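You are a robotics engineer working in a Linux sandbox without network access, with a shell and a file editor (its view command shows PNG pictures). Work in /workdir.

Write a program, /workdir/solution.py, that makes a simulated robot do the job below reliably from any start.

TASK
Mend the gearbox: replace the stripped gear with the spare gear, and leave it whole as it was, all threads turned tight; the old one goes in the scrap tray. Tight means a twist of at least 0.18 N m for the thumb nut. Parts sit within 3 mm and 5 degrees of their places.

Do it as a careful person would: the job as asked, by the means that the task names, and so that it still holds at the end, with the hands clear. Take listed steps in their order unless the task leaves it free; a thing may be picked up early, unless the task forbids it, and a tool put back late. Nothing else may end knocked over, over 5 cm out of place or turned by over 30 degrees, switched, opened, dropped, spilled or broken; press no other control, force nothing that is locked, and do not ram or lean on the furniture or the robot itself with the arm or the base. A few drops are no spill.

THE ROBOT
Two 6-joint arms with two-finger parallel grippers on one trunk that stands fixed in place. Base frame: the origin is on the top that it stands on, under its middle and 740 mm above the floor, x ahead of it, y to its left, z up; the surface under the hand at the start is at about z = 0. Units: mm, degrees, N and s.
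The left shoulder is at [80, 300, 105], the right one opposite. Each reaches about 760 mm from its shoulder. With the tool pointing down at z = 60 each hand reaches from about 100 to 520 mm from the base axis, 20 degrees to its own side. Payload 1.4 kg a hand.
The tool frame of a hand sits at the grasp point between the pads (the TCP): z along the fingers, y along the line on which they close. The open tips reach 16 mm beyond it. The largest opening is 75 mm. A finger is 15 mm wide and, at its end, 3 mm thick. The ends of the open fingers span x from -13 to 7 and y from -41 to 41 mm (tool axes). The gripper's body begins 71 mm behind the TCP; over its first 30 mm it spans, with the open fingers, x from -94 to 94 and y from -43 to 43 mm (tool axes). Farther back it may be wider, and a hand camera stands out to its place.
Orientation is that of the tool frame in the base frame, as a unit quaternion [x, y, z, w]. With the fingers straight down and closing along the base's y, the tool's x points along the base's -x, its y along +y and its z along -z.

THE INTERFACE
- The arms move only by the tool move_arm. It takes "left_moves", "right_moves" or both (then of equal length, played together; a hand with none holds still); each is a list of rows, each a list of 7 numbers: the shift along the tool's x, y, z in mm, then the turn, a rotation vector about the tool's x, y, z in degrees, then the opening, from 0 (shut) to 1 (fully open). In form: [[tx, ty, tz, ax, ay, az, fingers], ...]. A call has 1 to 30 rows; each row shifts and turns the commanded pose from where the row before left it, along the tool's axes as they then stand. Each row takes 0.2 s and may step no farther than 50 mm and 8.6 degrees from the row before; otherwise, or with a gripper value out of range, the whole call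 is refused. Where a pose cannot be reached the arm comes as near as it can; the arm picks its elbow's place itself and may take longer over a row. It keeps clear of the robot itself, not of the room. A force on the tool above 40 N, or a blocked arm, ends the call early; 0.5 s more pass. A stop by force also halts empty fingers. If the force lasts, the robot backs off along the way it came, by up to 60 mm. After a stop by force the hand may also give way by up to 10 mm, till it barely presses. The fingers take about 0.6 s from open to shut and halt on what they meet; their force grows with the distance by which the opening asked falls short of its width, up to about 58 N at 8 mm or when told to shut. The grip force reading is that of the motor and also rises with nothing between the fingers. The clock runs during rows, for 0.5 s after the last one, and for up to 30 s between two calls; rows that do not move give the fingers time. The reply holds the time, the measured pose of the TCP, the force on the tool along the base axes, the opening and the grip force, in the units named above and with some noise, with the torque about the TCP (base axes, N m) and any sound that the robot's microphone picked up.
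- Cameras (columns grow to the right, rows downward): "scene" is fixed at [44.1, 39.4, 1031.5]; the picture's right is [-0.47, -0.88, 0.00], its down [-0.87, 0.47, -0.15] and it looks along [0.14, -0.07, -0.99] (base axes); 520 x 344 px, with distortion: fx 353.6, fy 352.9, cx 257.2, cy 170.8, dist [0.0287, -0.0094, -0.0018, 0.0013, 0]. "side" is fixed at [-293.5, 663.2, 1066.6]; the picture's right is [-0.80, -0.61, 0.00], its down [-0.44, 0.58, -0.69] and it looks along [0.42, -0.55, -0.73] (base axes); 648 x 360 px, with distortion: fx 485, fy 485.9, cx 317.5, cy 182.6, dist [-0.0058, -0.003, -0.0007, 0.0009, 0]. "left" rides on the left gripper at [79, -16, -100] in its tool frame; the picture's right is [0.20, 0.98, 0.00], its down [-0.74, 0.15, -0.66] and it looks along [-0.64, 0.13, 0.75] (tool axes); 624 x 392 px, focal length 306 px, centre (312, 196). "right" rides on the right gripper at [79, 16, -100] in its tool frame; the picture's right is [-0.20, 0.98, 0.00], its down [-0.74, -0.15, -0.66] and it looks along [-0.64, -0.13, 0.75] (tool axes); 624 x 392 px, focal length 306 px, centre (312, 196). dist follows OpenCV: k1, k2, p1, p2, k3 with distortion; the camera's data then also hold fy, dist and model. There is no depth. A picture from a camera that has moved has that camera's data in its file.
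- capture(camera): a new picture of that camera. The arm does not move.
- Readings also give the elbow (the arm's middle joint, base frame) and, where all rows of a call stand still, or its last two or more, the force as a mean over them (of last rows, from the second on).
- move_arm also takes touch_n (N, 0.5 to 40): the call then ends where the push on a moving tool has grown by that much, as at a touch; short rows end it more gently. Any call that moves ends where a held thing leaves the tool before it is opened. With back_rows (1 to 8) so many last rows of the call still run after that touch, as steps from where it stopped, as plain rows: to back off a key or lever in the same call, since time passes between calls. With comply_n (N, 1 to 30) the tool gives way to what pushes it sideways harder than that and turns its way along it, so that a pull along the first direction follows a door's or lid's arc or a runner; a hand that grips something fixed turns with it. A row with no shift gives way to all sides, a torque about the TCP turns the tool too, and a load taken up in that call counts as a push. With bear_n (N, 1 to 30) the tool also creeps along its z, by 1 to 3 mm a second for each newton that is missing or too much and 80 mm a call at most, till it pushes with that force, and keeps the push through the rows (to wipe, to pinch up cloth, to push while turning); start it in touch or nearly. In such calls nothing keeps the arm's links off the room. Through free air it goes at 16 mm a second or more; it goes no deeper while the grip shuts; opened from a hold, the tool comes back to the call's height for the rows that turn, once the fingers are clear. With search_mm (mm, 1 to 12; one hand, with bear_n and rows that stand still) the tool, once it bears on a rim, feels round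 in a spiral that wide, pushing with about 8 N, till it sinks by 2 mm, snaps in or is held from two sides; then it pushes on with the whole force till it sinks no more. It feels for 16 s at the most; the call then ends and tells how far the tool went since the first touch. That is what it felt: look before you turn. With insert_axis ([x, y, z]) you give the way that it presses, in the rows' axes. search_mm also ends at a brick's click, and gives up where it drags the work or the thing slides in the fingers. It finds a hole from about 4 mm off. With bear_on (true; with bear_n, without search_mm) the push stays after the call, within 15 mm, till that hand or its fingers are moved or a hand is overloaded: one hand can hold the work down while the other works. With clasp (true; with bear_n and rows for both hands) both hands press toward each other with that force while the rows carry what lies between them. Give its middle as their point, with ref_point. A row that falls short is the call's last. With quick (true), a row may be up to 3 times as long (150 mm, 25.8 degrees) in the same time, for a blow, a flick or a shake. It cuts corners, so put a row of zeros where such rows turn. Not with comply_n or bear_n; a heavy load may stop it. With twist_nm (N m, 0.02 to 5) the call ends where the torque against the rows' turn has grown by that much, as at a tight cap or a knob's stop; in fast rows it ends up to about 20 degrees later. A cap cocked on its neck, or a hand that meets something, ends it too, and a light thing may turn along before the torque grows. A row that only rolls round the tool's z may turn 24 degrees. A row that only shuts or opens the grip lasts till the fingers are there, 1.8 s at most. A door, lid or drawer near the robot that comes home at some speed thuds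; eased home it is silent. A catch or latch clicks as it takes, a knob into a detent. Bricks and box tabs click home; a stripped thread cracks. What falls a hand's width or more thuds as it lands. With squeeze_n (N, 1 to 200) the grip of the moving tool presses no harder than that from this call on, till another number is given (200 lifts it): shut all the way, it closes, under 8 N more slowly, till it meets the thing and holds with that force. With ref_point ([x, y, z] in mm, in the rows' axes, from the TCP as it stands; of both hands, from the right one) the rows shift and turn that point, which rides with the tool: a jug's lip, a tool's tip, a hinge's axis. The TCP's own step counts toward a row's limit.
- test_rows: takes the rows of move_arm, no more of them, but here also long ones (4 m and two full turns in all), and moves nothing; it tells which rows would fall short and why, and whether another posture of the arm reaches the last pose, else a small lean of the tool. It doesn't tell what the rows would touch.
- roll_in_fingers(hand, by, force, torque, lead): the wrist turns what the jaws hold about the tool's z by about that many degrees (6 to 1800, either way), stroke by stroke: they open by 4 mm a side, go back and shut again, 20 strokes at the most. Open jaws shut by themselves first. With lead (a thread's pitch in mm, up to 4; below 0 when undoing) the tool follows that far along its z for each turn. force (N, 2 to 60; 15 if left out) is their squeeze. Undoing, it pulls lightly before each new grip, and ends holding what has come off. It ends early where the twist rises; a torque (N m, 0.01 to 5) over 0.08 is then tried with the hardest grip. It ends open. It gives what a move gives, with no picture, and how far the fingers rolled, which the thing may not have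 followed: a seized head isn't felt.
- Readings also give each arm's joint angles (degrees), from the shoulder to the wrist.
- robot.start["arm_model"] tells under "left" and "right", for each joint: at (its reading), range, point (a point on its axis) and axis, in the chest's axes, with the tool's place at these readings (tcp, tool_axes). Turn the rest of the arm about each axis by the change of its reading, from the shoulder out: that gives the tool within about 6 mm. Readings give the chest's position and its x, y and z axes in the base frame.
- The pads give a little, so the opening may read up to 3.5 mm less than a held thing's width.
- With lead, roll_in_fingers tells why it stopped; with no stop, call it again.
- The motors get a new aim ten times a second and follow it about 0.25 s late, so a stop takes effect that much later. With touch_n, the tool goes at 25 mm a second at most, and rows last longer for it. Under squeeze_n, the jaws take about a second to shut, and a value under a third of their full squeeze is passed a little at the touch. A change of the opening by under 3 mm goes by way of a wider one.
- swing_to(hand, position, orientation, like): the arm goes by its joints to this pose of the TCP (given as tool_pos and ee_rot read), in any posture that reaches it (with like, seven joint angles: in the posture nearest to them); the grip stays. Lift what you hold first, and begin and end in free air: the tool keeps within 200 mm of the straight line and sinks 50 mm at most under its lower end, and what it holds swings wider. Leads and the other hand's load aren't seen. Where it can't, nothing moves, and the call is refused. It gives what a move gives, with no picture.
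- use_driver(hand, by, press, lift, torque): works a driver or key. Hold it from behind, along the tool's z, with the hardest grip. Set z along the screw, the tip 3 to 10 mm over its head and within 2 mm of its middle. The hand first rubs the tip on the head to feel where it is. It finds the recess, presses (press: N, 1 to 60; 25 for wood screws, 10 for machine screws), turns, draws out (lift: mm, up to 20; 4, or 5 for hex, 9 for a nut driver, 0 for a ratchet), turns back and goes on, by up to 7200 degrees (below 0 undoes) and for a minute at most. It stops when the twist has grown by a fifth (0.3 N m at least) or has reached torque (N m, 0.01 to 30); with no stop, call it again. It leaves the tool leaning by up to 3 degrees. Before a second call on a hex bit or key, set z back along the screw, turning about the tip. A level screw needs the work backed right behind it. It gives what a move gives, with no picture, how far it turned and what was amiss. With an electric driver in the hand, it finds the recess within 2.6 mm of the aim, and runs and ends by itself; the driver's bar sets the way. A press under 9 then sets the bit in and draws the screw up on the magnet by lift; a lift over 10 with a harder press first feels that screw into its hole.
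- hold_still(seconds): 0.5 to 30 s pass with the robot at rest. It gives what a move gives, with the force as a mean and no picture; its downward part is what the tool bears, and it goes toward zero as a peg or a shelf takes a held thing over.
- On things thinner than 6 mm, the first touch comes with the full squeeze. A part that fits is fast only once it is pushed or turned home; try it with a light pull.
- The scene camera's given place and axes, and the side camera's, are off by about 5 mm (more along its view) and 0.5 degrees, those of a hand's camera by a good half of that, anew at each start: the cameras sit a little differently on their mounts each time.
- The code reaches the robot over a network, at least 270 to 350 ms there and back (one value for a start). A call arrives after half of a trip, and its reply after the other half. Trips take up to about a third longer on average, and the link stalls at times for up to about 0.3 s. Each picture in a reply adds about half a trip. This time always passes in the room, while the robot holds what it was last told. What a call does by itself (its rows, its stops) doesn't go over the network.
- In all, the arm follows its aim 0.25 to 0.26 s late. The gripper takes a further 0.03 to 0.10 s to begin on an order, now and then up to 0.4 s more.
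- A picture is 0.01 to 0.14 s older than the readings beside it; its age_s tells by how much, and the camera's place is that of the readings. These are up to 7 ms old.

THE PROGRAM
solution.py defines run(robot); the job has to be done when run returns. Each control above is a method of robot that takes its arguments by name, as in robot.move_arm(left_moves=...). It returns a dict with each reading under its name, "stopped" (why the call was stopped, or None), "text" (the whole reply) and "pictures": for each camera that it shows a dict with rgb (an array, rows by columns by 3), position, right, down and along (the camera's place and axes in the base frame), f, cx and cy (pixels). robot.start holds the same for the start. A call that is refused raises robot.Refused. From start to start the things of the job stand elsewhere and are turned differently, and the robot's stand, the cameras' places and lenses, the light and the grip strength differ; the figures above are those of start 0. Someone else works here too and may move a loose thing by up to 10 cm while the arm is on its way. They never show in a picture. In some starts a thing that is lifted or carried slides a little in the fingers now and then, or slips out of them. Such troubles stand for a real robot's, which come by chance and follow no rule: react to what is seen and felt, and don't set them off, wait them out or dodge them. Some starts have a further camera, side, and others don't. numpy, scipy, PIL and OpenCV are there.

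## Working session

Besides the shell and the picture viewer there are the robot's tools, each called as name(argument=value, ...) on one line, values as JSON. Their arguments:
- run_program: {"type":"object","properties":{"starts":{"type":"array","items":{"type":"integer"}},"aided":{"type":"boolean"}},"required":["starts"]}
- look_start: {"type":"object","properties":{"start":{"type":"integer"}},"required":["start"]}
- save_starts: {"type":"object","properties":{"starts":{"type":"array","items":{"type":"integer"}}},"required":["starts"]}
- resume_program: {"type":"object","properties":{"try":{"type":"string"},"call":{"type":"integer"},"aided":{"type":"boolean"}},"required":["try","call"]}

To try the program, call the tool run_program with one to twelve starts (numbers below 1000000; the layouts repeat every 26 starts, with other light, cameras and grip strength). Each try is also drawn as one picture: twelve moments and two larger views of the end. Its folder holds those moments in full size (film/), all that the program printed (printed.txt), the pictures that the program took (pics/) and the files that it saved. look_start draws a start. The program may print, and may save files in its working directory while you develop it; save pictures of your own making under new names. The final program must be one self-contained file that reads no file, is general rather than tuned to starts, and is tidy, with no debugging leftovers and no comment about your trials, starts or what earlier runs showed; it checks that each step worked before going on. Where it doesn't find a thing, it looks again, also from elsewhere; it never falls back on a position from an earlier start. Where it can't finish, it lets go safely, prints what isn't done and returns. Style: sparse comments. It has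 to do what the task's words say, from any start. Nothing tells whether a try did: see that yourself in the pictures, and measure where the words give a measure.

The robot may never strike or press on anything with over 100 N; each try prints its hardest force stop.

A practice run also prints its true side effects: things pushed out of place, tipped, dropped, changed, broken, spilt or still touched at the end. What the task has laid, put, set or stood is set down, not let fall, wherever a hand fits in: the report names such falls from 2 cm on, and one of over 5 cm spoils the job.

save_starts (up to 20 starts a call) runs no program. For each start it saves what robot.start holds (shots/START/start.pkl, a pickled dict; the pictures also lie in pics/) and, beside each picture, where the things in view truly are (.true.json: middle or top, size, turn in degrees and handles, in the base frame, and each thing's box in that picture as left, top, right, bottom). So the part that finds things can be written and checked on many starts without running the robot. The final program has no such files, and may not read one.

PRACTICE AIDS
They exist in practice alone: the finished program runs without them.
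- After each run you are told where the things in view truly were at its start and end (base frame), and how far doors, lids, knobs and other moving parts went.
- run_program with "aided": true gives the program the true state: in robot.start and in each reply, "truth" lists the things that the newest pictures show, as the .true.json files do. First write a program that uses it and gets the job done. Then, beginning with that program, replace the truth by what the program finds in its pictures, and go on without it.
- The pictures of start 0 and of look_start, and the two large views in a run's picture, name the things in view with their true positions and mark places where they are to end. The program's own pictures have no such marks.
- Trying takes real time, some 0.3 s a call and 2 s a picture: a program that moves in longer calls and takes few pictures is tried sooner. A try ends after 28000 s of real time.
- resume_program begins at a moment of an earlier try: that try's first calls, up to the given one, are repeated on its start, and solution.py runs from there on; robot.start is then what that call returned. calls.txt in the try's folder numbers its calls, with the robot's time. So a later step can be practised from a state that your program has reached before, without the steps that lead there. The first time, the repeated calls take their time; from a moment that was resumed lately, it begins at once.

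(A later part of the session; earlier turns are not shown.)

View /workdir/v/m0.png

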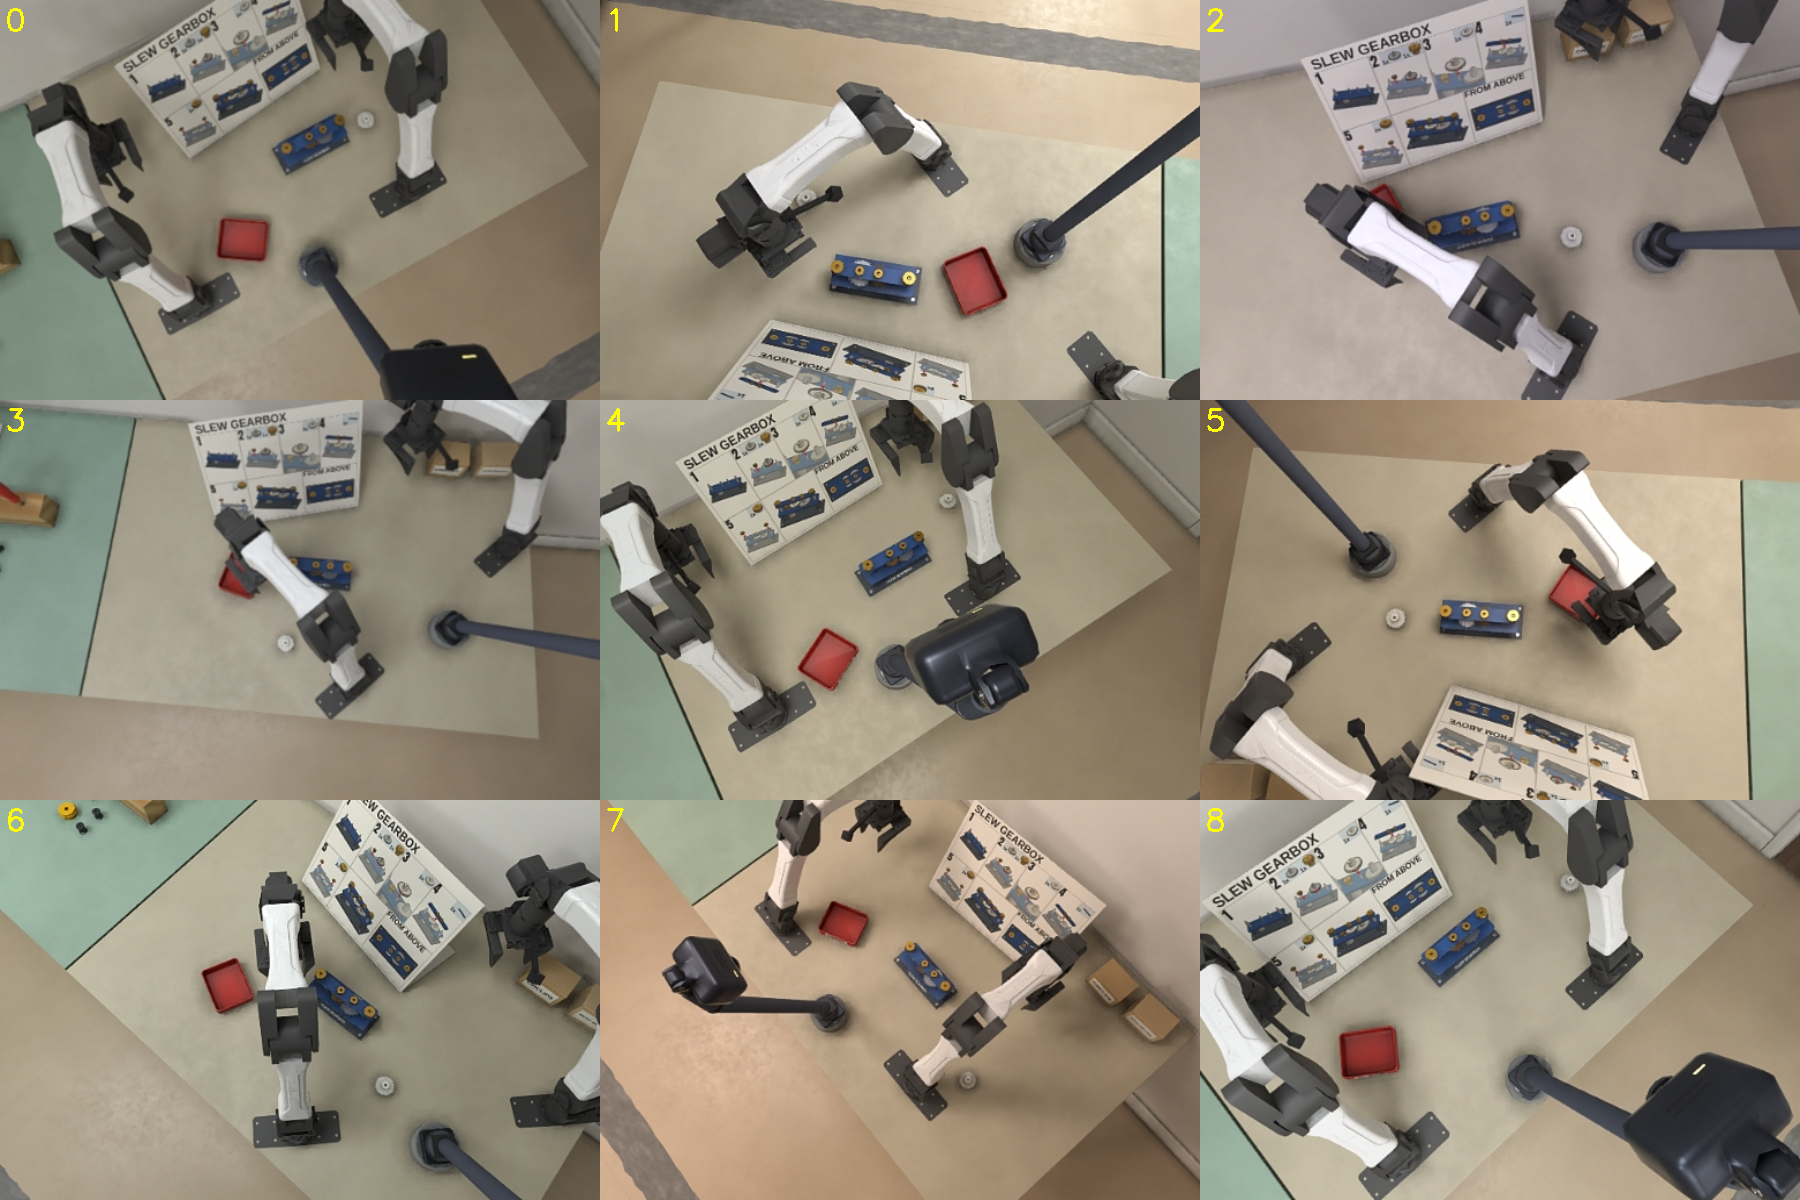

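View /workdir/v/m1.png

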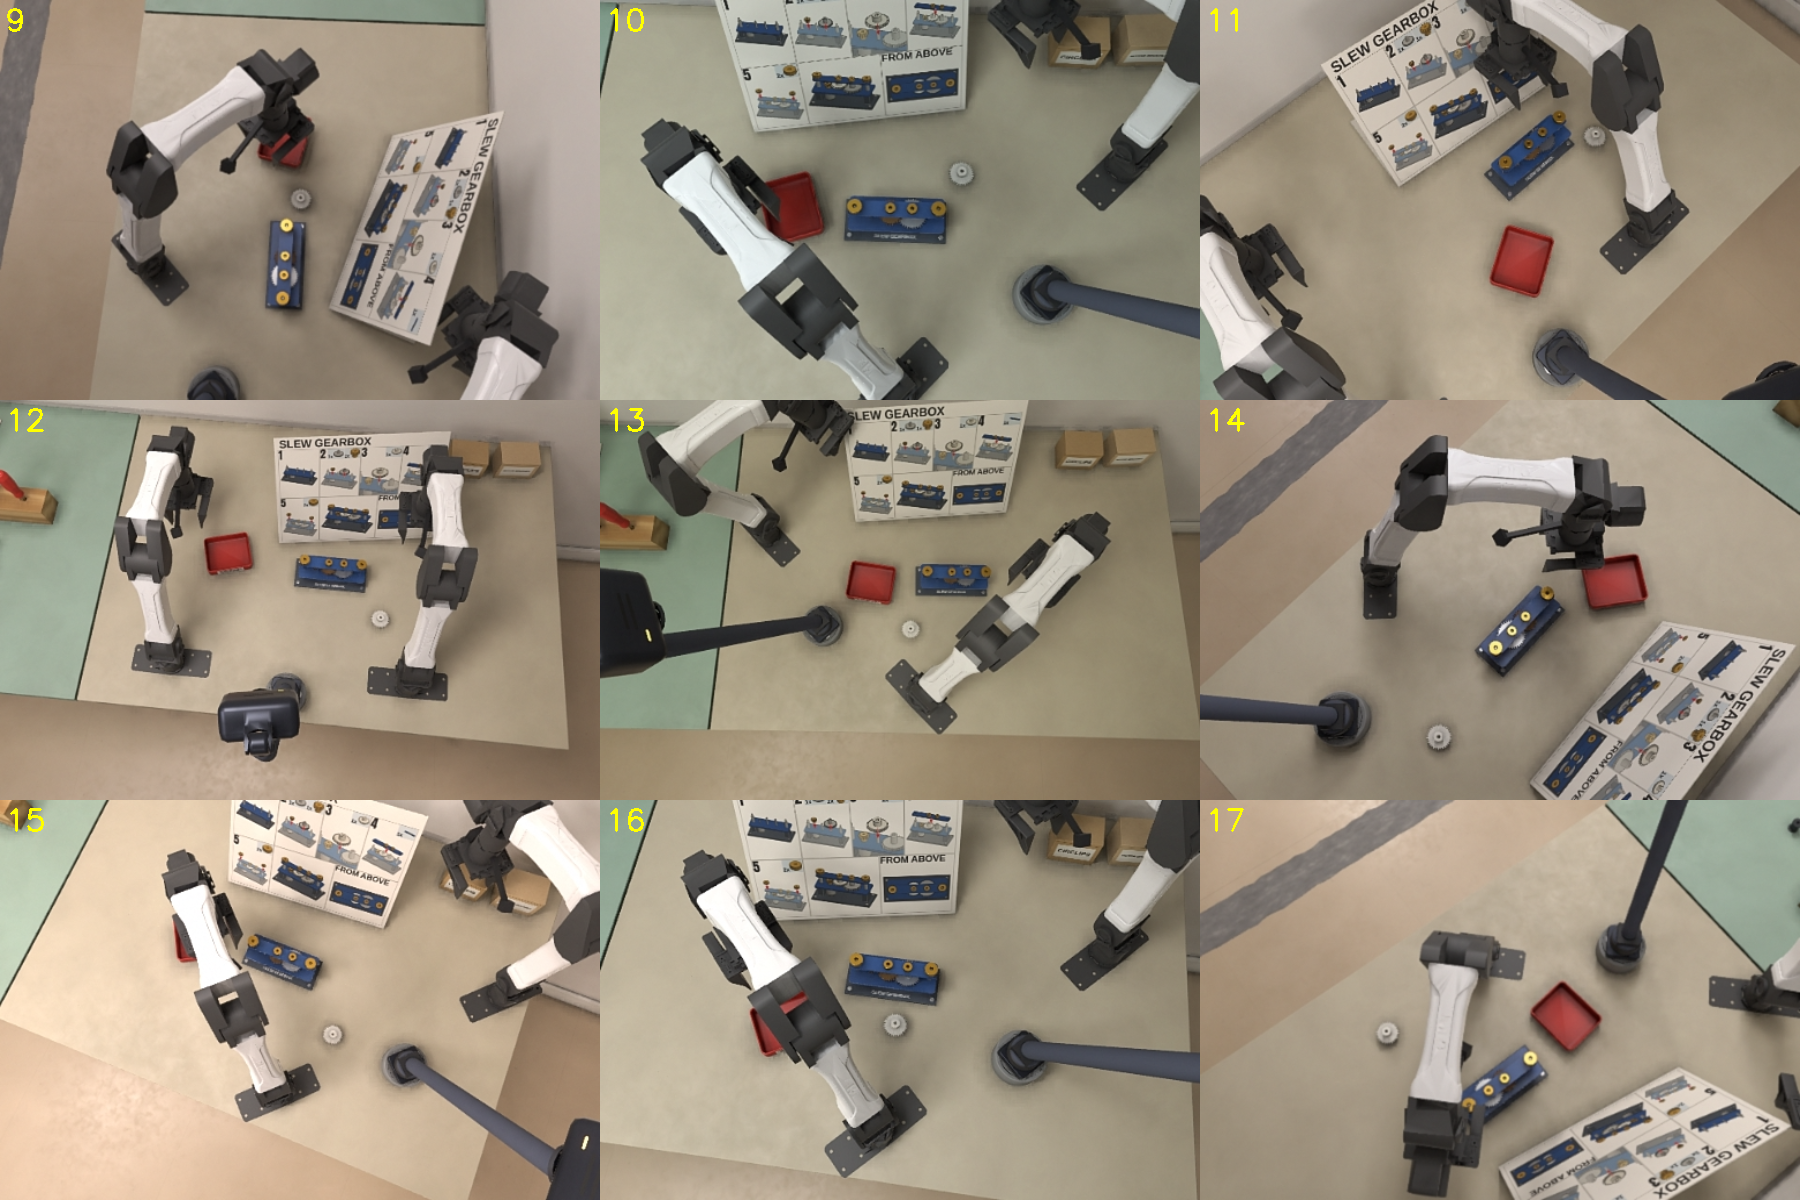

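View /workdir/v/m2.png

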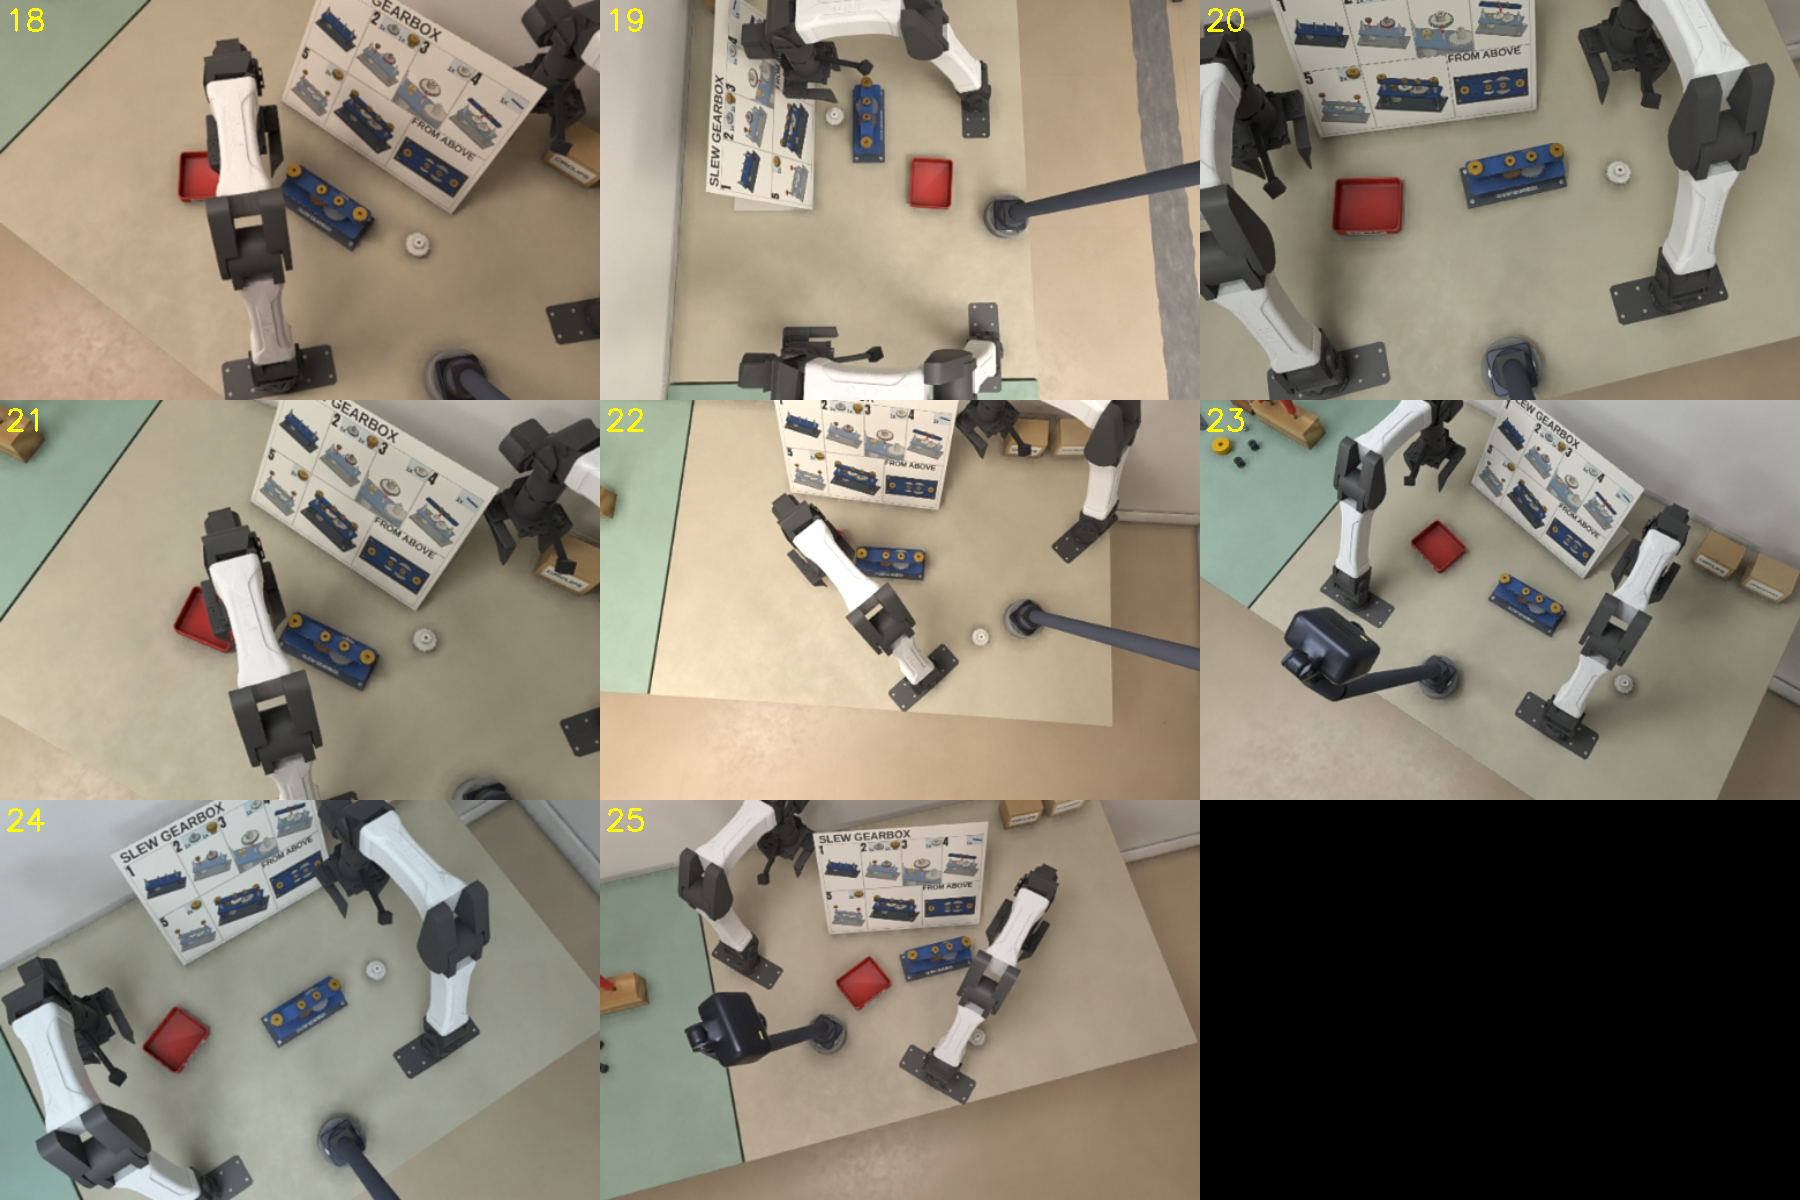

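```bash
cd /workdir; cat > solution.py <<'EOF'
import numpy as np, pickle
from scipy.spatial.transform import Rotation as Rot

def down(yaw, pitch=0):
    return Rot.from_euler('z', yaw, degrees=True) * Rot.from_euler('y', -pitch, degrees=True) * Rot.from_quat([0,1,0,0])

def rows_to(p0, R0, p1, R1, g, step=30, turn=7):
    d = np.array(p1, float) - p0
    rv = (R0.inv() * R1).as_rotvec(degrees=True)
    n = int(max(1, np.ceil(np.linalg.norm(d) / step), np.ceil(np.linalg.norm(rv) / turn)))
    rows = []; R = R0
    for i in range(n):
        rows.append([*map(float, R.inv().apply(d / n)), *map(float, rv / n), g])
        R = R * Rot.from_rotvec(rv / n, degrees=True)
    return rows

def run(robot):
    r = robot.start
    print([a for a in dir(robot) if not a.startswith('_')])
    log = []
    def go(p, R, g=1.0):
        nonlocal r
        p0 = np.array(r['right_tool_pos']); R0 = Rot.from_quat(r['right_ee_rot'])
        r = robot.move_arm(right_moves=rows_to(p0, R0, p, R, g))
        print('asked', p, 'got', r['right_tool_pos'], (R.inv()*Rot.from_quat(r['right_ee_rot'])).as_rotvec(degrees=True).round(1), list(r['pictures']))
        print(r['text'])
    def cap():
        c = robot.capture(camera='right')
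        print(c.keys(), c['text'])
        log.append(c)
    go([330,-297,230], down(0))
    go([280,-137,200], down(0)); cap()
    go([280,-137,140], down(0)); cap()
    go([280,-137,130], down(40)); cap()
    go([280,-137,130], down(90)); cap()
    go([280,-137,200], down(0))
    go([240,-137,130], down(0,25)); cap()
    go([240,-137,230], down(0,25)); 
    go([330,-130,230], down(0,25)); cap()
    go([330,-30,230], down(0,25)); cap()
    go([330,50,230], down(10,25)); cap()
    go([280,-200,230], down(0,0))
    go([268,-291,80], down(0,0)); cap()
    go([268,-291,45], down(0,0)); cap()
    go([268,-291,45], down(0,0),0); cap()
    go([268,-291,45], down(0,0),0.5); cap()
    pickle.dump(log, open('log.pkl','wb'))
EOF
```

```text
(no output)
```

run_program(starts=[0], aided=true)

```text
start 0: the program ran to its end; ended at 33 s after 28 calls; force stops 1, the hardest at 52 N; side effects: sd gear is still touched; picture: runs/003_start0/film.png
truly, at the start (base frame, mm): output gear middle [280.0, -164.0, 66.0], turned -90.0 degrees; spare gear middle [268.0, -291.0, 14.0], turned 103.0 degrees; bearing plate middle [280.0, -137.0, 87.0], turned -90.0 degrees; thumb nut middle [280.0, -65.0, 92.0], turned -90.0 degrees; thumb nut middle [280.0, -209.0, 92.0], turned -90.0 degrees; stripped gear middle [280.0, -126.0, 66.0], turned -90.0 degrees; scrap top [145.0, 133.0, 4.0], turned -123.0 degrees; gearbox leaflet middle [520.0, -37.0, 133.0], turned -83.0 degrees; scrap tray middle [145.0, 133.0, 14.0], turned -123.0 degrees; box of circlips middle [650.0, -488.0, 37.0], turned -92.0 degrees; cross screwdriver middle [390.0, 699.0, 101.0], turned -90.0 degrees; box of motor brushes middle [658.0, -623.0, 37.0], turned -87.0 degrees
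truly, at the end (base frame, mm): output gear middle [280.0, -164.0, 66.0], turned -90.0 degrees; spare gear middle [267.0, -283.0, 14.0], turned 103.0 degrees; bearing plate middle [280.0, -137.0, 87.0], turned -90.0 degrees; thumb nut middle [280.0, -65.0, 92.0], turned -90.0 degrees; thumb nut middle [280.0, -209.0, 92.0], turned -2.0 degrees; stripped gear middle [280.0, -126.0, 66.0], turned -90.0 degrees; scrap top [145.0, 133.0, 4.0], turned -123.0 degrees; scrap tray middle [145.0, 133.0, 14.0], turned -123.0 degrees; gearbox leaflet middle [520.0, -37.0, 133.0], turned -83.0 degrees; cross screwdriver middle [390.0, 699.0, 101.0], turned -90.0 degrees; box of circlips middle [650.0, -488.0, 37.0], turned -92.0 degrees; tool block middle [390.0, 740.0, 35.0], turned -90.0 degrees
 0.022]
right_wrist_force: [-1.6, -0.5, 1.2]
right_wrist_torque: [0.09, 0.06, -0.05]
right_width: 74.8
right_grasp_force: 0.0
right_joint angles: [1.6, -6.6, 0.0, 115.9, 67.2, 73.3, 5.5]
right_elbow: [49.5, -303.7, 365.8]
right joints allow a turn about the tool's z of: [120.0, -130.0]
chest position: [0.2, 0.0, 104.8]
chest axes: [[1.0, 0.0, 0.0], [0.0, 1.0, 0.0], [0.0, 0.0, 1.0]]
stops so far: 1, the hardest at 52 N
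stopped in row 3 (right hand): the force on the tool passed its limit at 52 N (the readings are from after the stop); the commanded pose is now the measured one
dict_keys(['stopped', 'text', 'taken', 'truth', 'pictures']) taken
asked [268, -291, 45] got [271.0, -304.2, 44.0] [ 3.4 -0.1 -1. ] []
clock: 30.3
left_tool_pos: [397.2, 296.5, 109.6]
left_ee_rot: [0.0, 1.0, -0.002, -0.011]
left_wrist_force: [-0.7, 0.4, 0.6]
left_wrist_torque: [0.0, 0.01, -0.01]
left_width: 74.8
left_grasp_force: 0.1
left_joint angles: [0.4, 25.8, 0.0, 76.6, 79.0, 89.8, 0.5]
left_elbow: [193.8, 301.3, 343.3]
right_tool_pos: [271.0, -304.2, 44.0]
right_ee_rot: [-0.009, 1.0, -0.03, 0.001]
right_wrist_force: [1.3, 0.1, 1.4]
right_wrist_torque: [0.08, 0.07, -0.09]
right_width: 0.0
right_grasp_force: 27.8
right_joint angles: [1.5, -0.6, 0.0, 124.1, 56.5, 93.4, 0.5]
right_elbow: [76.8, -301.2, 366.7]
right joints allow a turn about the tool's z of: [120.0, -120.0]
chest position: [0.2, 0.0, 104.8]
chest axes: [[1.0, 0.0, 0.0], [0.0, 1.0, 0.0], [0.0, 0.0, 1.0]]
stops so far: 1, the hardest at 52 N
dict_keys(['stopped', 'text', 'taken', 'truth', 'pictures']) taken
asked [268, -291, 45] got [271.2, -297.9, 44.7] [ 1.8 -0.8 -0.3] []
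clock: 32.3
left_tool_pos: [397.2, 296.5, 109.6]
left_ee_rot: [-0.001, 1.0, -0.002, -0.011]
left_wrist_force: [-0.2, -0.4, -0.1]
left_wrist_torque: [0.01, -0.02, -0.01]
left_width: 74.8
left_grasp_force: 0.2
left_joint angles: [0.4, 25.8, 0.0, 76.6, 79.0, 89.8, 0.5]
left_elbow: [193.8, 301.3, 343.3]
right_tool_pos: [271.2, -297.9, 44.7]
right_ee_rot: [-0.003, 1.0, -0.016, 0.007]
right_wrist_force: [1.2, -0.5, 2.7]
right_wrist_torque: [0.0, 0.06, -0.01]
right_width: 37.6
right_grasp_force: 0.0
right_joint angles: [1.7, -1.3, 0.0, 124.4, 56.2, 91.8, 1.3]
right_elbow: [73.8, -301.9, 366.0]
right joints allow a turn about the tool's z of: [120.0, -130.0]
chest position: [0.2, 0.0, 104.8]
chest axes: [[1.0, 0.0, 0.0], [0.0, 1.0, 0.0], [0.0, 0.0, 1.0]]
stops so far: 1, the hardest at 52 N
dict_keys(['stopped', 'text', 'taken', 'truth', 'pictures']) taken
```

```bash
cd /workdir; ls -R runs/003_start0; cat runs/003_start0/calls.txt | cut -c1-200; grep -v -E "^left_|^chest" runs/003_start0/printed.txt | head -230
```

```text
runs/003_start0:
calls.txt
film
film.png
log.pkl
pics
printed.txt
solution.py

runs/003_start0/film:
00_0s.png
01_5s.png
02_5s.png
03_13s.png
04_13s.png
05_19s.png
06_19s.png
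07_27s.png
08_27s.png
09_32s.png
10_32s.png
11_33s.png

runs/003_start0/pics:
000_left.json
000_left.png
000_right.json
000_right.png
000_scene.json
000_scene.png
000_side.json
000_side.png
003_right.json
003_right.png
005_right.json
005_right.png
008_right.json
008_right.png
010_right.json
010_right.png
014_right.json
014_right.png
018_right.json
018_right.png
020_right.json
020_right.png
022_right.json
022_right.png
026_right.json
026_right.png
028_right.json
028_right.png
030_right.json
030_right.png
033_right.json
033_right.png
1 1.1 s move_arm
2 2.5 s move_arm
3 2.8 s capture
4 4.8 s move_arm
5 5.1 s capture
6 7.2 s move_arm
7 7.5 s capture
8 10.1 s move_arm
9 10.3 s capture
10 13.3 s move_arm
11 15.5 s move_arm
12 15.7 s capture
13 17.5 s move_arm
14 18.9 s move_arm
15 19.2 s capture
16 20.9 s move_arm
17 21.2 s capture
18 22.3 s move_arm
19 22.6 s capture
20 24.0 s move_arm
21 26.8 s move_arm
22 27.0 s capture
23 28.5 s move_arm
24 28.8 s capture
25 30.3 s move_arm
26 30.6 s capture
27 32.3 s move_arm
28 32.5 s capture
['Refused', 'start']
asked [330, -297, 230] got [375.6, -297.0, 156.4] [-0.2  0.7  0.1] []
clock: 1.1
right_tool_pos: [375.6, -297.0, 156.4]
right_ee_rot: [0.001, 1.0, 0.002, -0.006]
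right_wrist_force: [3.9, -0.4, 2.3]
right_wrist_torque: [0.03, -0.07, 0.01]
right_width: 74.8
right_grasp_force: 0.1
right_joint angles: [0.4, 21.0, 0.0, 72.6, 87.1, 89.8, 0.5]
right_elbow: [175.8, -299.3, 354.8]
right hand out of reach, approached as far as the arm can: row 2 (row 2: joint 4 at its end (1 is at the shoulder); short by 5.0 mm and 0.0 degrees)
right joints allow a turn about the tool's z of: [120.0, -120.0]
asked [280, -137, 200] got [344.1, -242.2, 168.1] [-0.2  0.3  0. ] []
clock: 2.5
right_tool_pos: [344.1, -242.2, 168.1]
right_ee_rot: [0.0, 1.0, 0.002, -0.003]
right_wrist_force: [2.9, -0.1, 1.2]
right_wrist_torque: [0.01, 0.0, 0.04]
right_width: 74.8
right_grasp_force: 0.1
right_joint angles: [9.8, 14.5, 0.0, 78.3, 87.4, 89.7, 9.9]
right_elbow: [143.9, -285.3, 361.2]
right hand out of reach, approached as far as the arm can: row 3 (row 3: joint 4 at its end (1 is at the shoulder); short by 19.0 mm and 0.0 degrees)
right joints allow a turn about the tool's z of: [110.0, -130.0]
dict_keys(['stopped', 'text', 'taken', 'truth', 'pictures']) taken
asked [280, -137, 140] got [276.4, -138.6, 139.7] [0.1 0.3 0. ] []
clock: 4.8
right_tool_pos: [276.4, -138.6, 139.7]
right_ee_rot: [0.0, 1.0, -0.001, -0.003]
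right_wrist_force: [6.6, 2.9, 3.2]
right_wrist_torque: [0.02, 0.07, 0.08]
right_width: 74.8
right_grasp_force: 0.1
right_joint angles: [31.7, 7.7, 0.0, 93.0, 79.5, 90.0, 31.8]
right_elbow: [107.3, -269.4, 367.0]
right joints allow a turn about the tool's z of: [80.0, -160.0]
dict_keys(['stopped', 'text', 'taken', 'truth', 'pictures']) taken
asked [280, -137, 130] got [280.3, -137.7, 133.9] [ 0.1 -0.3  0.5] []
clock: 7.2
right_tool_pos: [280.3, -137.7, 133.9]
right_ee_rot: [-0.338, 0.941, 0.0, 0.003]
right_wrist_force: [4.8, 3.0, 2.5]
right_wrist_torque: [-0.05, 0.01, -0.08]
right_width: 74.8
right_grasp_force: 0.1
right_joint angles: [36.9, 9.6, 0.0, 92.1, 77.9, 90.0, -2.7]
right_elbow: [110.8, -261.3, 366.5]
right joints allow a turn about the tool's z of: [120.0, -120.0]
dict_keys(['stopped', 'text', 'taken', 'truth', 'pictures']) taken
asked [280, -137, 130] got [279.7, -136.4, 128.2] [-0.3  0.3 -0. ] []
clock: 10.1
right_tool_pos: [279.7, -136.4, 128.2]
right_ee_rot: [0.707, -0.707, 0.0, 0.004]
right_wrist_force: [2.1, 1.4, 0.9]
right_wrist_torque: [0.01, 0.0, -0.07]
right_width: 74.8
right_grasp_force: 0.1
right_joint angles: [43.4, 6.9, 0.0, 96.6, 76.9, 90.0, -46.7]
right_elbow: [95.8, -261.4, 367.6]
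right joints allow a turn about the tool's z of: [180.0, -70.0]
dict_keys(['stopped', 'text', 'taken', 'truth', 'pictures']) taken
asked [280, -137, 200] got [278.4, -137.2, 176.1] [ -0.2  -0.7 -28.4] []
clock: 13.3
right_tool_pos: [278.4, -137.2, 176.1]
right_ee_rot: [-0.245, 0.969, 0.002, 0.006]
right_wrist_force: [0.0, 0.5, 0.0]
right_wrist_torque: [-0.01, -0.02, 0.03]
right_width: 74.8
right_grasp_force: 0.0
right_joint angles: [35.5, 10.2, 0.0, 81.6, 87.5, 90.0, 7.1]
right_elbow: [113.8, -259.1, 362.0]
right hand out of reach, approached as far as the arm can: row 10 (row 10: joint 4 at its end (1 is at the shoulder); short by 7.0 mm and 7.0 degrees)
right joints allow a turn about the tool's z of: [110.0, -130.0]
asked [240, -137, 130] got [240.9, -136.9, 129.9] [0.1 0.4 0.4] []
clock: 15.5
right_tool_pos: [240.9, -136.9, 129.9]
right_ee_rot: [0.004, 0.977, 0.0, 0.213]
right_wrist_force: [-3.3, -3.5, -3.3]
right_wrist_torque: [0.02, -0.07, 0.04]
right_width: 74.8
right_grasp_force: 0.1
right_joint angles: [47.0, -15.7, 0.0, 117.0, 61.4, 107.8, 44.7]
right_elbow: [24.7, -337.3, 360.7]
right joints allow a turn about the tool's z of: [70.0, -180.0]
dict_keys(['stopped', 'text', 'taken', 'truth', 'pictures']) taken
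asked [240, -137, 230] got [240.4, -136.3, 227.9] [-0.   0.2 -0.1] []
clock: 17.5
right_tool_pos: [240.4, -136.3, 227.9]
right_ee_rot: [-0.001, 0.977, 0.0, 0.215]
right_wrist_force: [-2.4, -2.9, -5.7]
right_wrist_torque: [0.06, -0.07, -0.06]
right_width: 74.8
right_grasp_force: 0.1
right_joint angles: [47.3, -10.8, 0.0, 90.3, 83.1, 107.9, 44.5]
right_elbow: [38.3, -321.6, 362.0]
right joints allow a turn about the tool's z of: [70.0, -180.0]
asked [330, -130, 230] got [327.6, -130.7, 232.1] [ 0.2 -0.4 -0.3] []
clock: 18.9
right_tool_pos: [327.6, -130.7, 232.1]
right_ee_rot: [-0.002, 0.976, -0.002, 0.22]
right_wrist_force: [-5.0, -2.3, -3.7]
right_wrist_torque: [-0.02, -0.05, -0.13]
right_width: 74.8
right_grasp_force: 0.0
right_joint angles: [35.8, 2.9, 0.0, 77.2, 78.9, 104.7, 32.8]
right_elbow: [89.7, -280.5, 368.0]
right joints allow a turn about the tool's z of: [80.0, -160.0]
dict_keys(['stopped', 'text', 'taken', 'truth', 'pictures']) taken
asked [330, -30, 230] got [333.4, -28.5, 232.4] [-0.8 -0.2  0.8] []
clock: 20.9
right_tool_pos: [333.4, -28.5, 232.4]
right_ee_rot: [0.005, 0.976, 0.008, 0.218]
right_wrist_force: [-2.1, -1.8, -3.6]
right_wrist_torque: [0.09, -0.07, -0.01]
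right_width: 74.8
right_grasp_force: 0.1
right_joint angles: [47.9, 21.7, 0.0, 53.2, 86.9, 107.9, 45.6]
right_elbow: [139.4, -212.9, 347.9]
right joints allow a turn about the tool's z of: [70.0, 0.0]
dict_keys(['stopped', 'text', 'taken', 'truth', 'pictures']) taken
asked [330, 50, 230] got [332.7, -9.8, 229.6] [ 2.4 -0.9  7.6] []
clock: 22.3
right_tool_pos: [332.7, -9.8, 229.6]
right_ee_rot: [-0.016, 0.975, 0.013, 0.223]
right_wrist_force: [-6.0, -8.7, -9.7]
right_wrist_torque: [0.15, -0.1, 0.01]
right_width: 74.8
right_grasp_force: 0.0
right_joint angles: [50.0, 24.5, 0.0, 50.1, 86.8, 108.2, 45.1]
right_elbow: [143.5, -201.4, 346.5]
right hand out of reach, approached as far as the arm can: row 1 (row 1: joint 4 at its end (1 is at the shoulder); short by 10.0 mm and 1.0 degrees)
right joints allow a turn about the tool's z of: [70.0, -10.0]
dict_keys(['stopped', 'text', 'taken', 'truth', 'pictures']) taken
asked [280, -200, 230] got [322.0, -47.3, 225.7] [ -0.8 -21.   -1.7] []
clock: 24.0
right_tool_pos: [322.0, -47.3, 225.7]
right_ee_rot: [-0.015, 0.983, 0.007, 0.182]
right_wrist_force: [5.4, 8.1, 7.1]
right_wrist_torque: [-0.03, 0.0, -0.09]
right_width: 74.8
right_grasp_force: 0.1
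right_joint angles: [45.8, 18.5, 0.0, 58.8, 87.0, 104.1, 42.1]
right_elbow: [133.8, -225.0, 354.0]
right hand out of reach, approached as far as the arm can: row 2 (row 2: joint 4 at its end (1 is at the shoulder); short by 18.0 mm and 3.0 degrees)
right joints allow a turn about the tool's z of: [70.0, -10.0]
asked [268, -291, 80] got [277.7, -253.0, 107.0] [-11.4  -3.8   1.4] []
clock: 26.8
right_tool_pos: [277.7, -253.0, 107.0]
right_ee_rot: [0.012, 0.994, 0.099, 0.033]
right_wrist_force: [4.2, 8.3, 17.1]
right_wrist_torque: [0.43, 0.07, -0.14]
right_width: 74.8
right_grasp_force: 0.2
right_joint angles: [3.0, -5.8, 0.0, 114.4, 66.8, 79.0, 4.8]
right_elbow: [52.3, -300.5, 366.8]
right joints allow a turn about the tool's z of: [120.0, -130.0]
dict_keys(['stopped', 'text', 'taken', 'truth', 'pictures']) taken
asked [268, -291, 45] got [269.9, -242.2, 108.9] [-16.9  -2.5   3.5] []
clock: 28.5
right_tool_pos: [269.9, -242.2, 108.9]
right_ee_rot: [0.03, 0.988, 0.147, 0.022]
right_wrist_force: [-1.6, -0.5, 1.2]
right_wrist_torque: [0.09, 0.06, -0.05]
right_width: 74.8
right_grasp_force: 0.0
right_joint angles: [1.6, -6.6, 0.0, 115.9, 67.2, 73.3, 5.5]
right_elbow: [49.5, -303.7, 365.8]
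right joints allow a turn about the tool's z of: [120.0, -130.0]
stops so far: 1, the hardest at 52 N
stopped in row 3 (right hand): the force on the tool passed its limit at 52 N (the readings are from after the stop); the commanded pose is now the measured one
dict_keys(['stopped', 'text', 'taken', 'truth', 'pictures']) taken
asked [268, -291, 45] got [271.0, -304.2, 44.0] [ 3.4 -0.1 -1. ] []
clock: 30.3
right_tool_pos: [271.0, -304.2, 44.0]
right_ee_rot: [-0.009, 1.0, -0.03, 0.001]
right_wrist_force: [1.3, 0.1, 1.4]
right_wrist_torque: [0.08, 0.07, -0.09]
right_width: 0.0
right_grasp_force: 27.8
right_joint angles: [1.5, -0.6, 0.0, 124.1, 56.5, 93.4, 0.5]
right_elbow: [76.8, -301.2, 366.7]
right joints allow a turn about the tool's z of: [120.0, -120.0]
stops so far: 1, the hardest at 52 N
dict_keys(['stopped', 'text', 'taken', 'truth', 'pictures']) taken
asked [268, -291, 45] got [271.2, -297.9, 44.7] [ 1.8 -0.8 -0.3] []
clock: 32.3
right_tool_pos: [271.2, -297.9, 44.7]
right_ee_rot: [-0.003, 1.0, -0.016, 0.007]
right_wrist_force: [1.2, -0.5, 2.7]
right_wrist_torque: [0.0, 0.06, -0.01]
right_width: 37.6
right_grasp_force: 0.0
right_joint angles: [1.7, -1.3, 0.0, 124.4, 56.2, 91.8, 1.3]
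right_elbow: [73.8, -301.9, 366.0]
right joints allow a turn about the tool's z of: [120.0, -130.0]
stops so far: 1, the hardest at 52 N
dict_keys(['stopped', 'text', 'taken', 'truth', 'pictures']) taken
```

View /workdir/runs/003_start0/film.png

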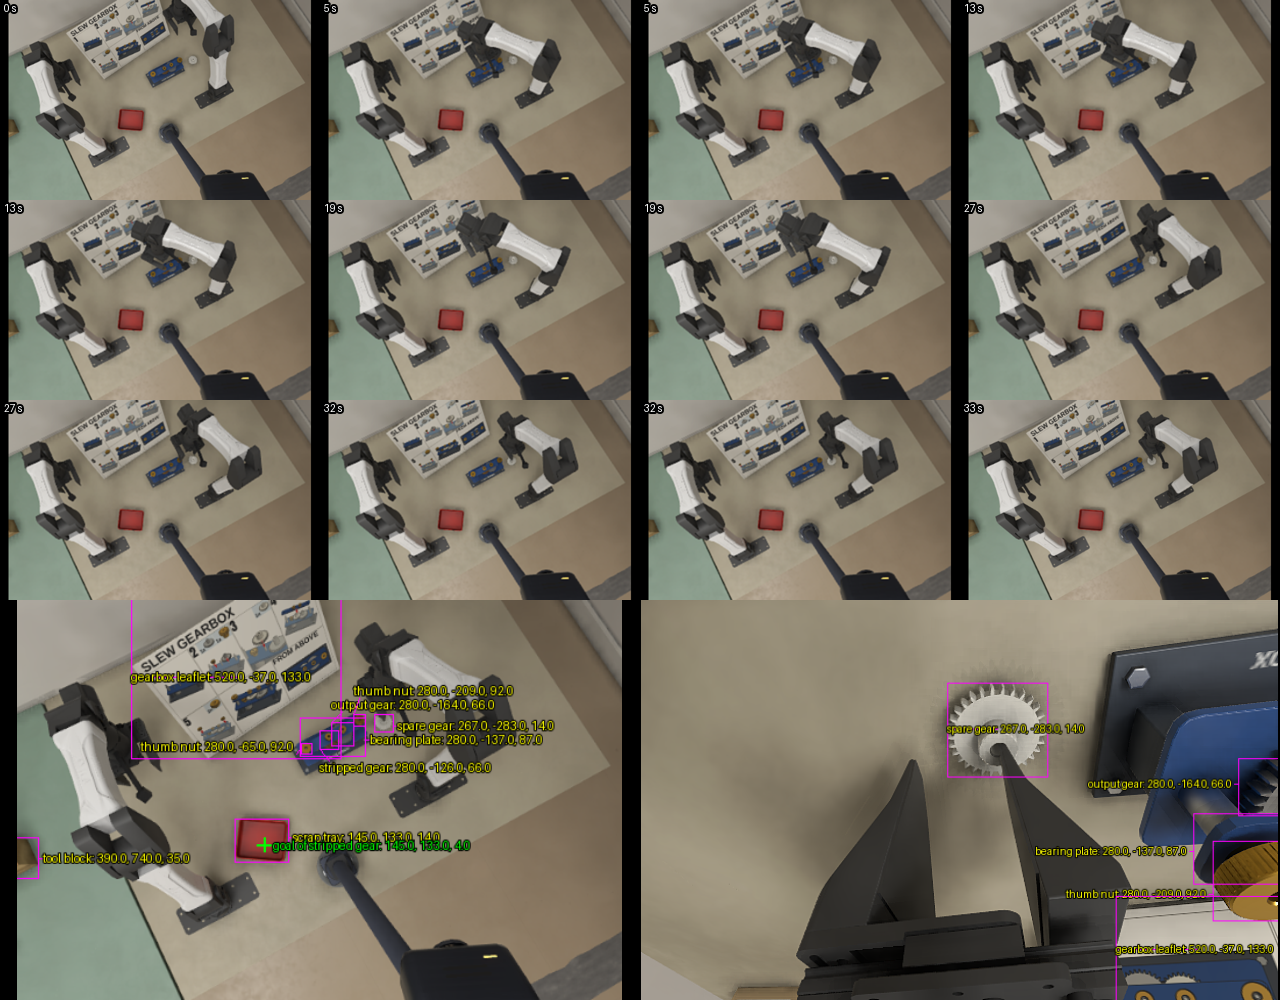

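```bash
cd /workdir; python3 -c "
import pickle,cv2,numpy as np
L=pickle.load(open('runs/003_start0/log.pkl','rb'))
ims=[c['pictures']['right']['rgb'][::-1,::-1,::-1] for c in L]
print(len(ims))
for k in range(3):
    cv2.imwrite(f'v/a{k}.png',cv2.resize(np.vstack([np.hstack(ims[k*4+r*2:k*4+r*2+2]) for r in range(2)]),None,fx=1.5,fy=1.5,interpolation=cv2.INTER_CUBIC))
print(L[1]['truth'])
"
```

```text
12
[{'name': 'motor pinion', 'centre': [280.0, -93.0, 61.0], 'size': [24.0, 23.0, 17.0], 'yaw': -90.0, 'tilt': 0, 'foot_top_z': [52.0, 69.0]}, {'name': 'output gear', 'centre': [280.0, -164.0, 66.0], 'size': [57.0, 57.0, 28.0], 'yaw': -90.0, 'tilt': 0, 'foot_top_z': [52.0, 80.0]}, {'name': 'spare gear', 'centre': [268.0, -291.0, 14.0], 'size': [48.0, 48.0, 28.0], 'yaw': 103.0, 'tilt': 0, 'foot_top_z': [0.0, 28.0]}, {'name': 'bearing plate', 'centre': [280.0, -137.0, 87.0], 'size': [168.0, 28.0, 13.0], 'yaw': -90.0, 'tilt': 0, 'foot_top_z': [81.0, 94.0]}, {'name': 'thumb nut', 'centre': [280.0, -65.0, 92.0], 'size': [25.0, 25.0, 14.0], 'yaw': -90.0, 'tilt': 0, 'foot_top_z': [85.0, 99.0]}, {'name': 'thumb nut', 'centre': [280.0, -209.0, 92.0], 'size': [25.0, 25.0, 14.0], 'yaw': -90.0, 'tilt': 0, 'foot_top_z': [85.0, 99.0]}, {'name': 'stripped gear', 'centre': [280.0, -126.0, 66.0], 'size': [48.0, 48.0, 28.0], 'yaw': -90.0, 'tilt': 0, 'foot_top_z': [52.0, 80.0]}, {'name': 'scrap', 'top': [145.0, 133.0, 4.0], 'size': [114.0, 94.0], 'yaw': -123.0}, {'name': 'gearbox leaflet', 'centre': [520.0, -37.0, 133.0], 'size': [420.0, 193.0, 265.0], 'yaw': -83.0, 'tilt': 0, 'foot_top_z': [0.0, 265.0]}, {'name': 'scrap tray', 'centre': [145.0, 133.0, 14.0], 'size': [120.0, 100.0, 28.0], 'yaw': -123.0, 'tilt': 0, 'foot_top_z': [0.0, 28.0]}, {'name': 'cross screwdriver', 'centre': [390.0, 699.0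, 101.0], 'size': [32.0, 28.0, 190.0], 'yaw': -90.0, 'tilt': 1, 'foot_top_z': [6.0, 196.0]}, {'name': 'tool block', 'centre': [390.0, 740.0, 35.0], 'size': [190.0, 70.0, 70.0], 'yaw': -90.0, 'tilt': 0, 'foot_top_z': [0.0, 70.0]}]
```

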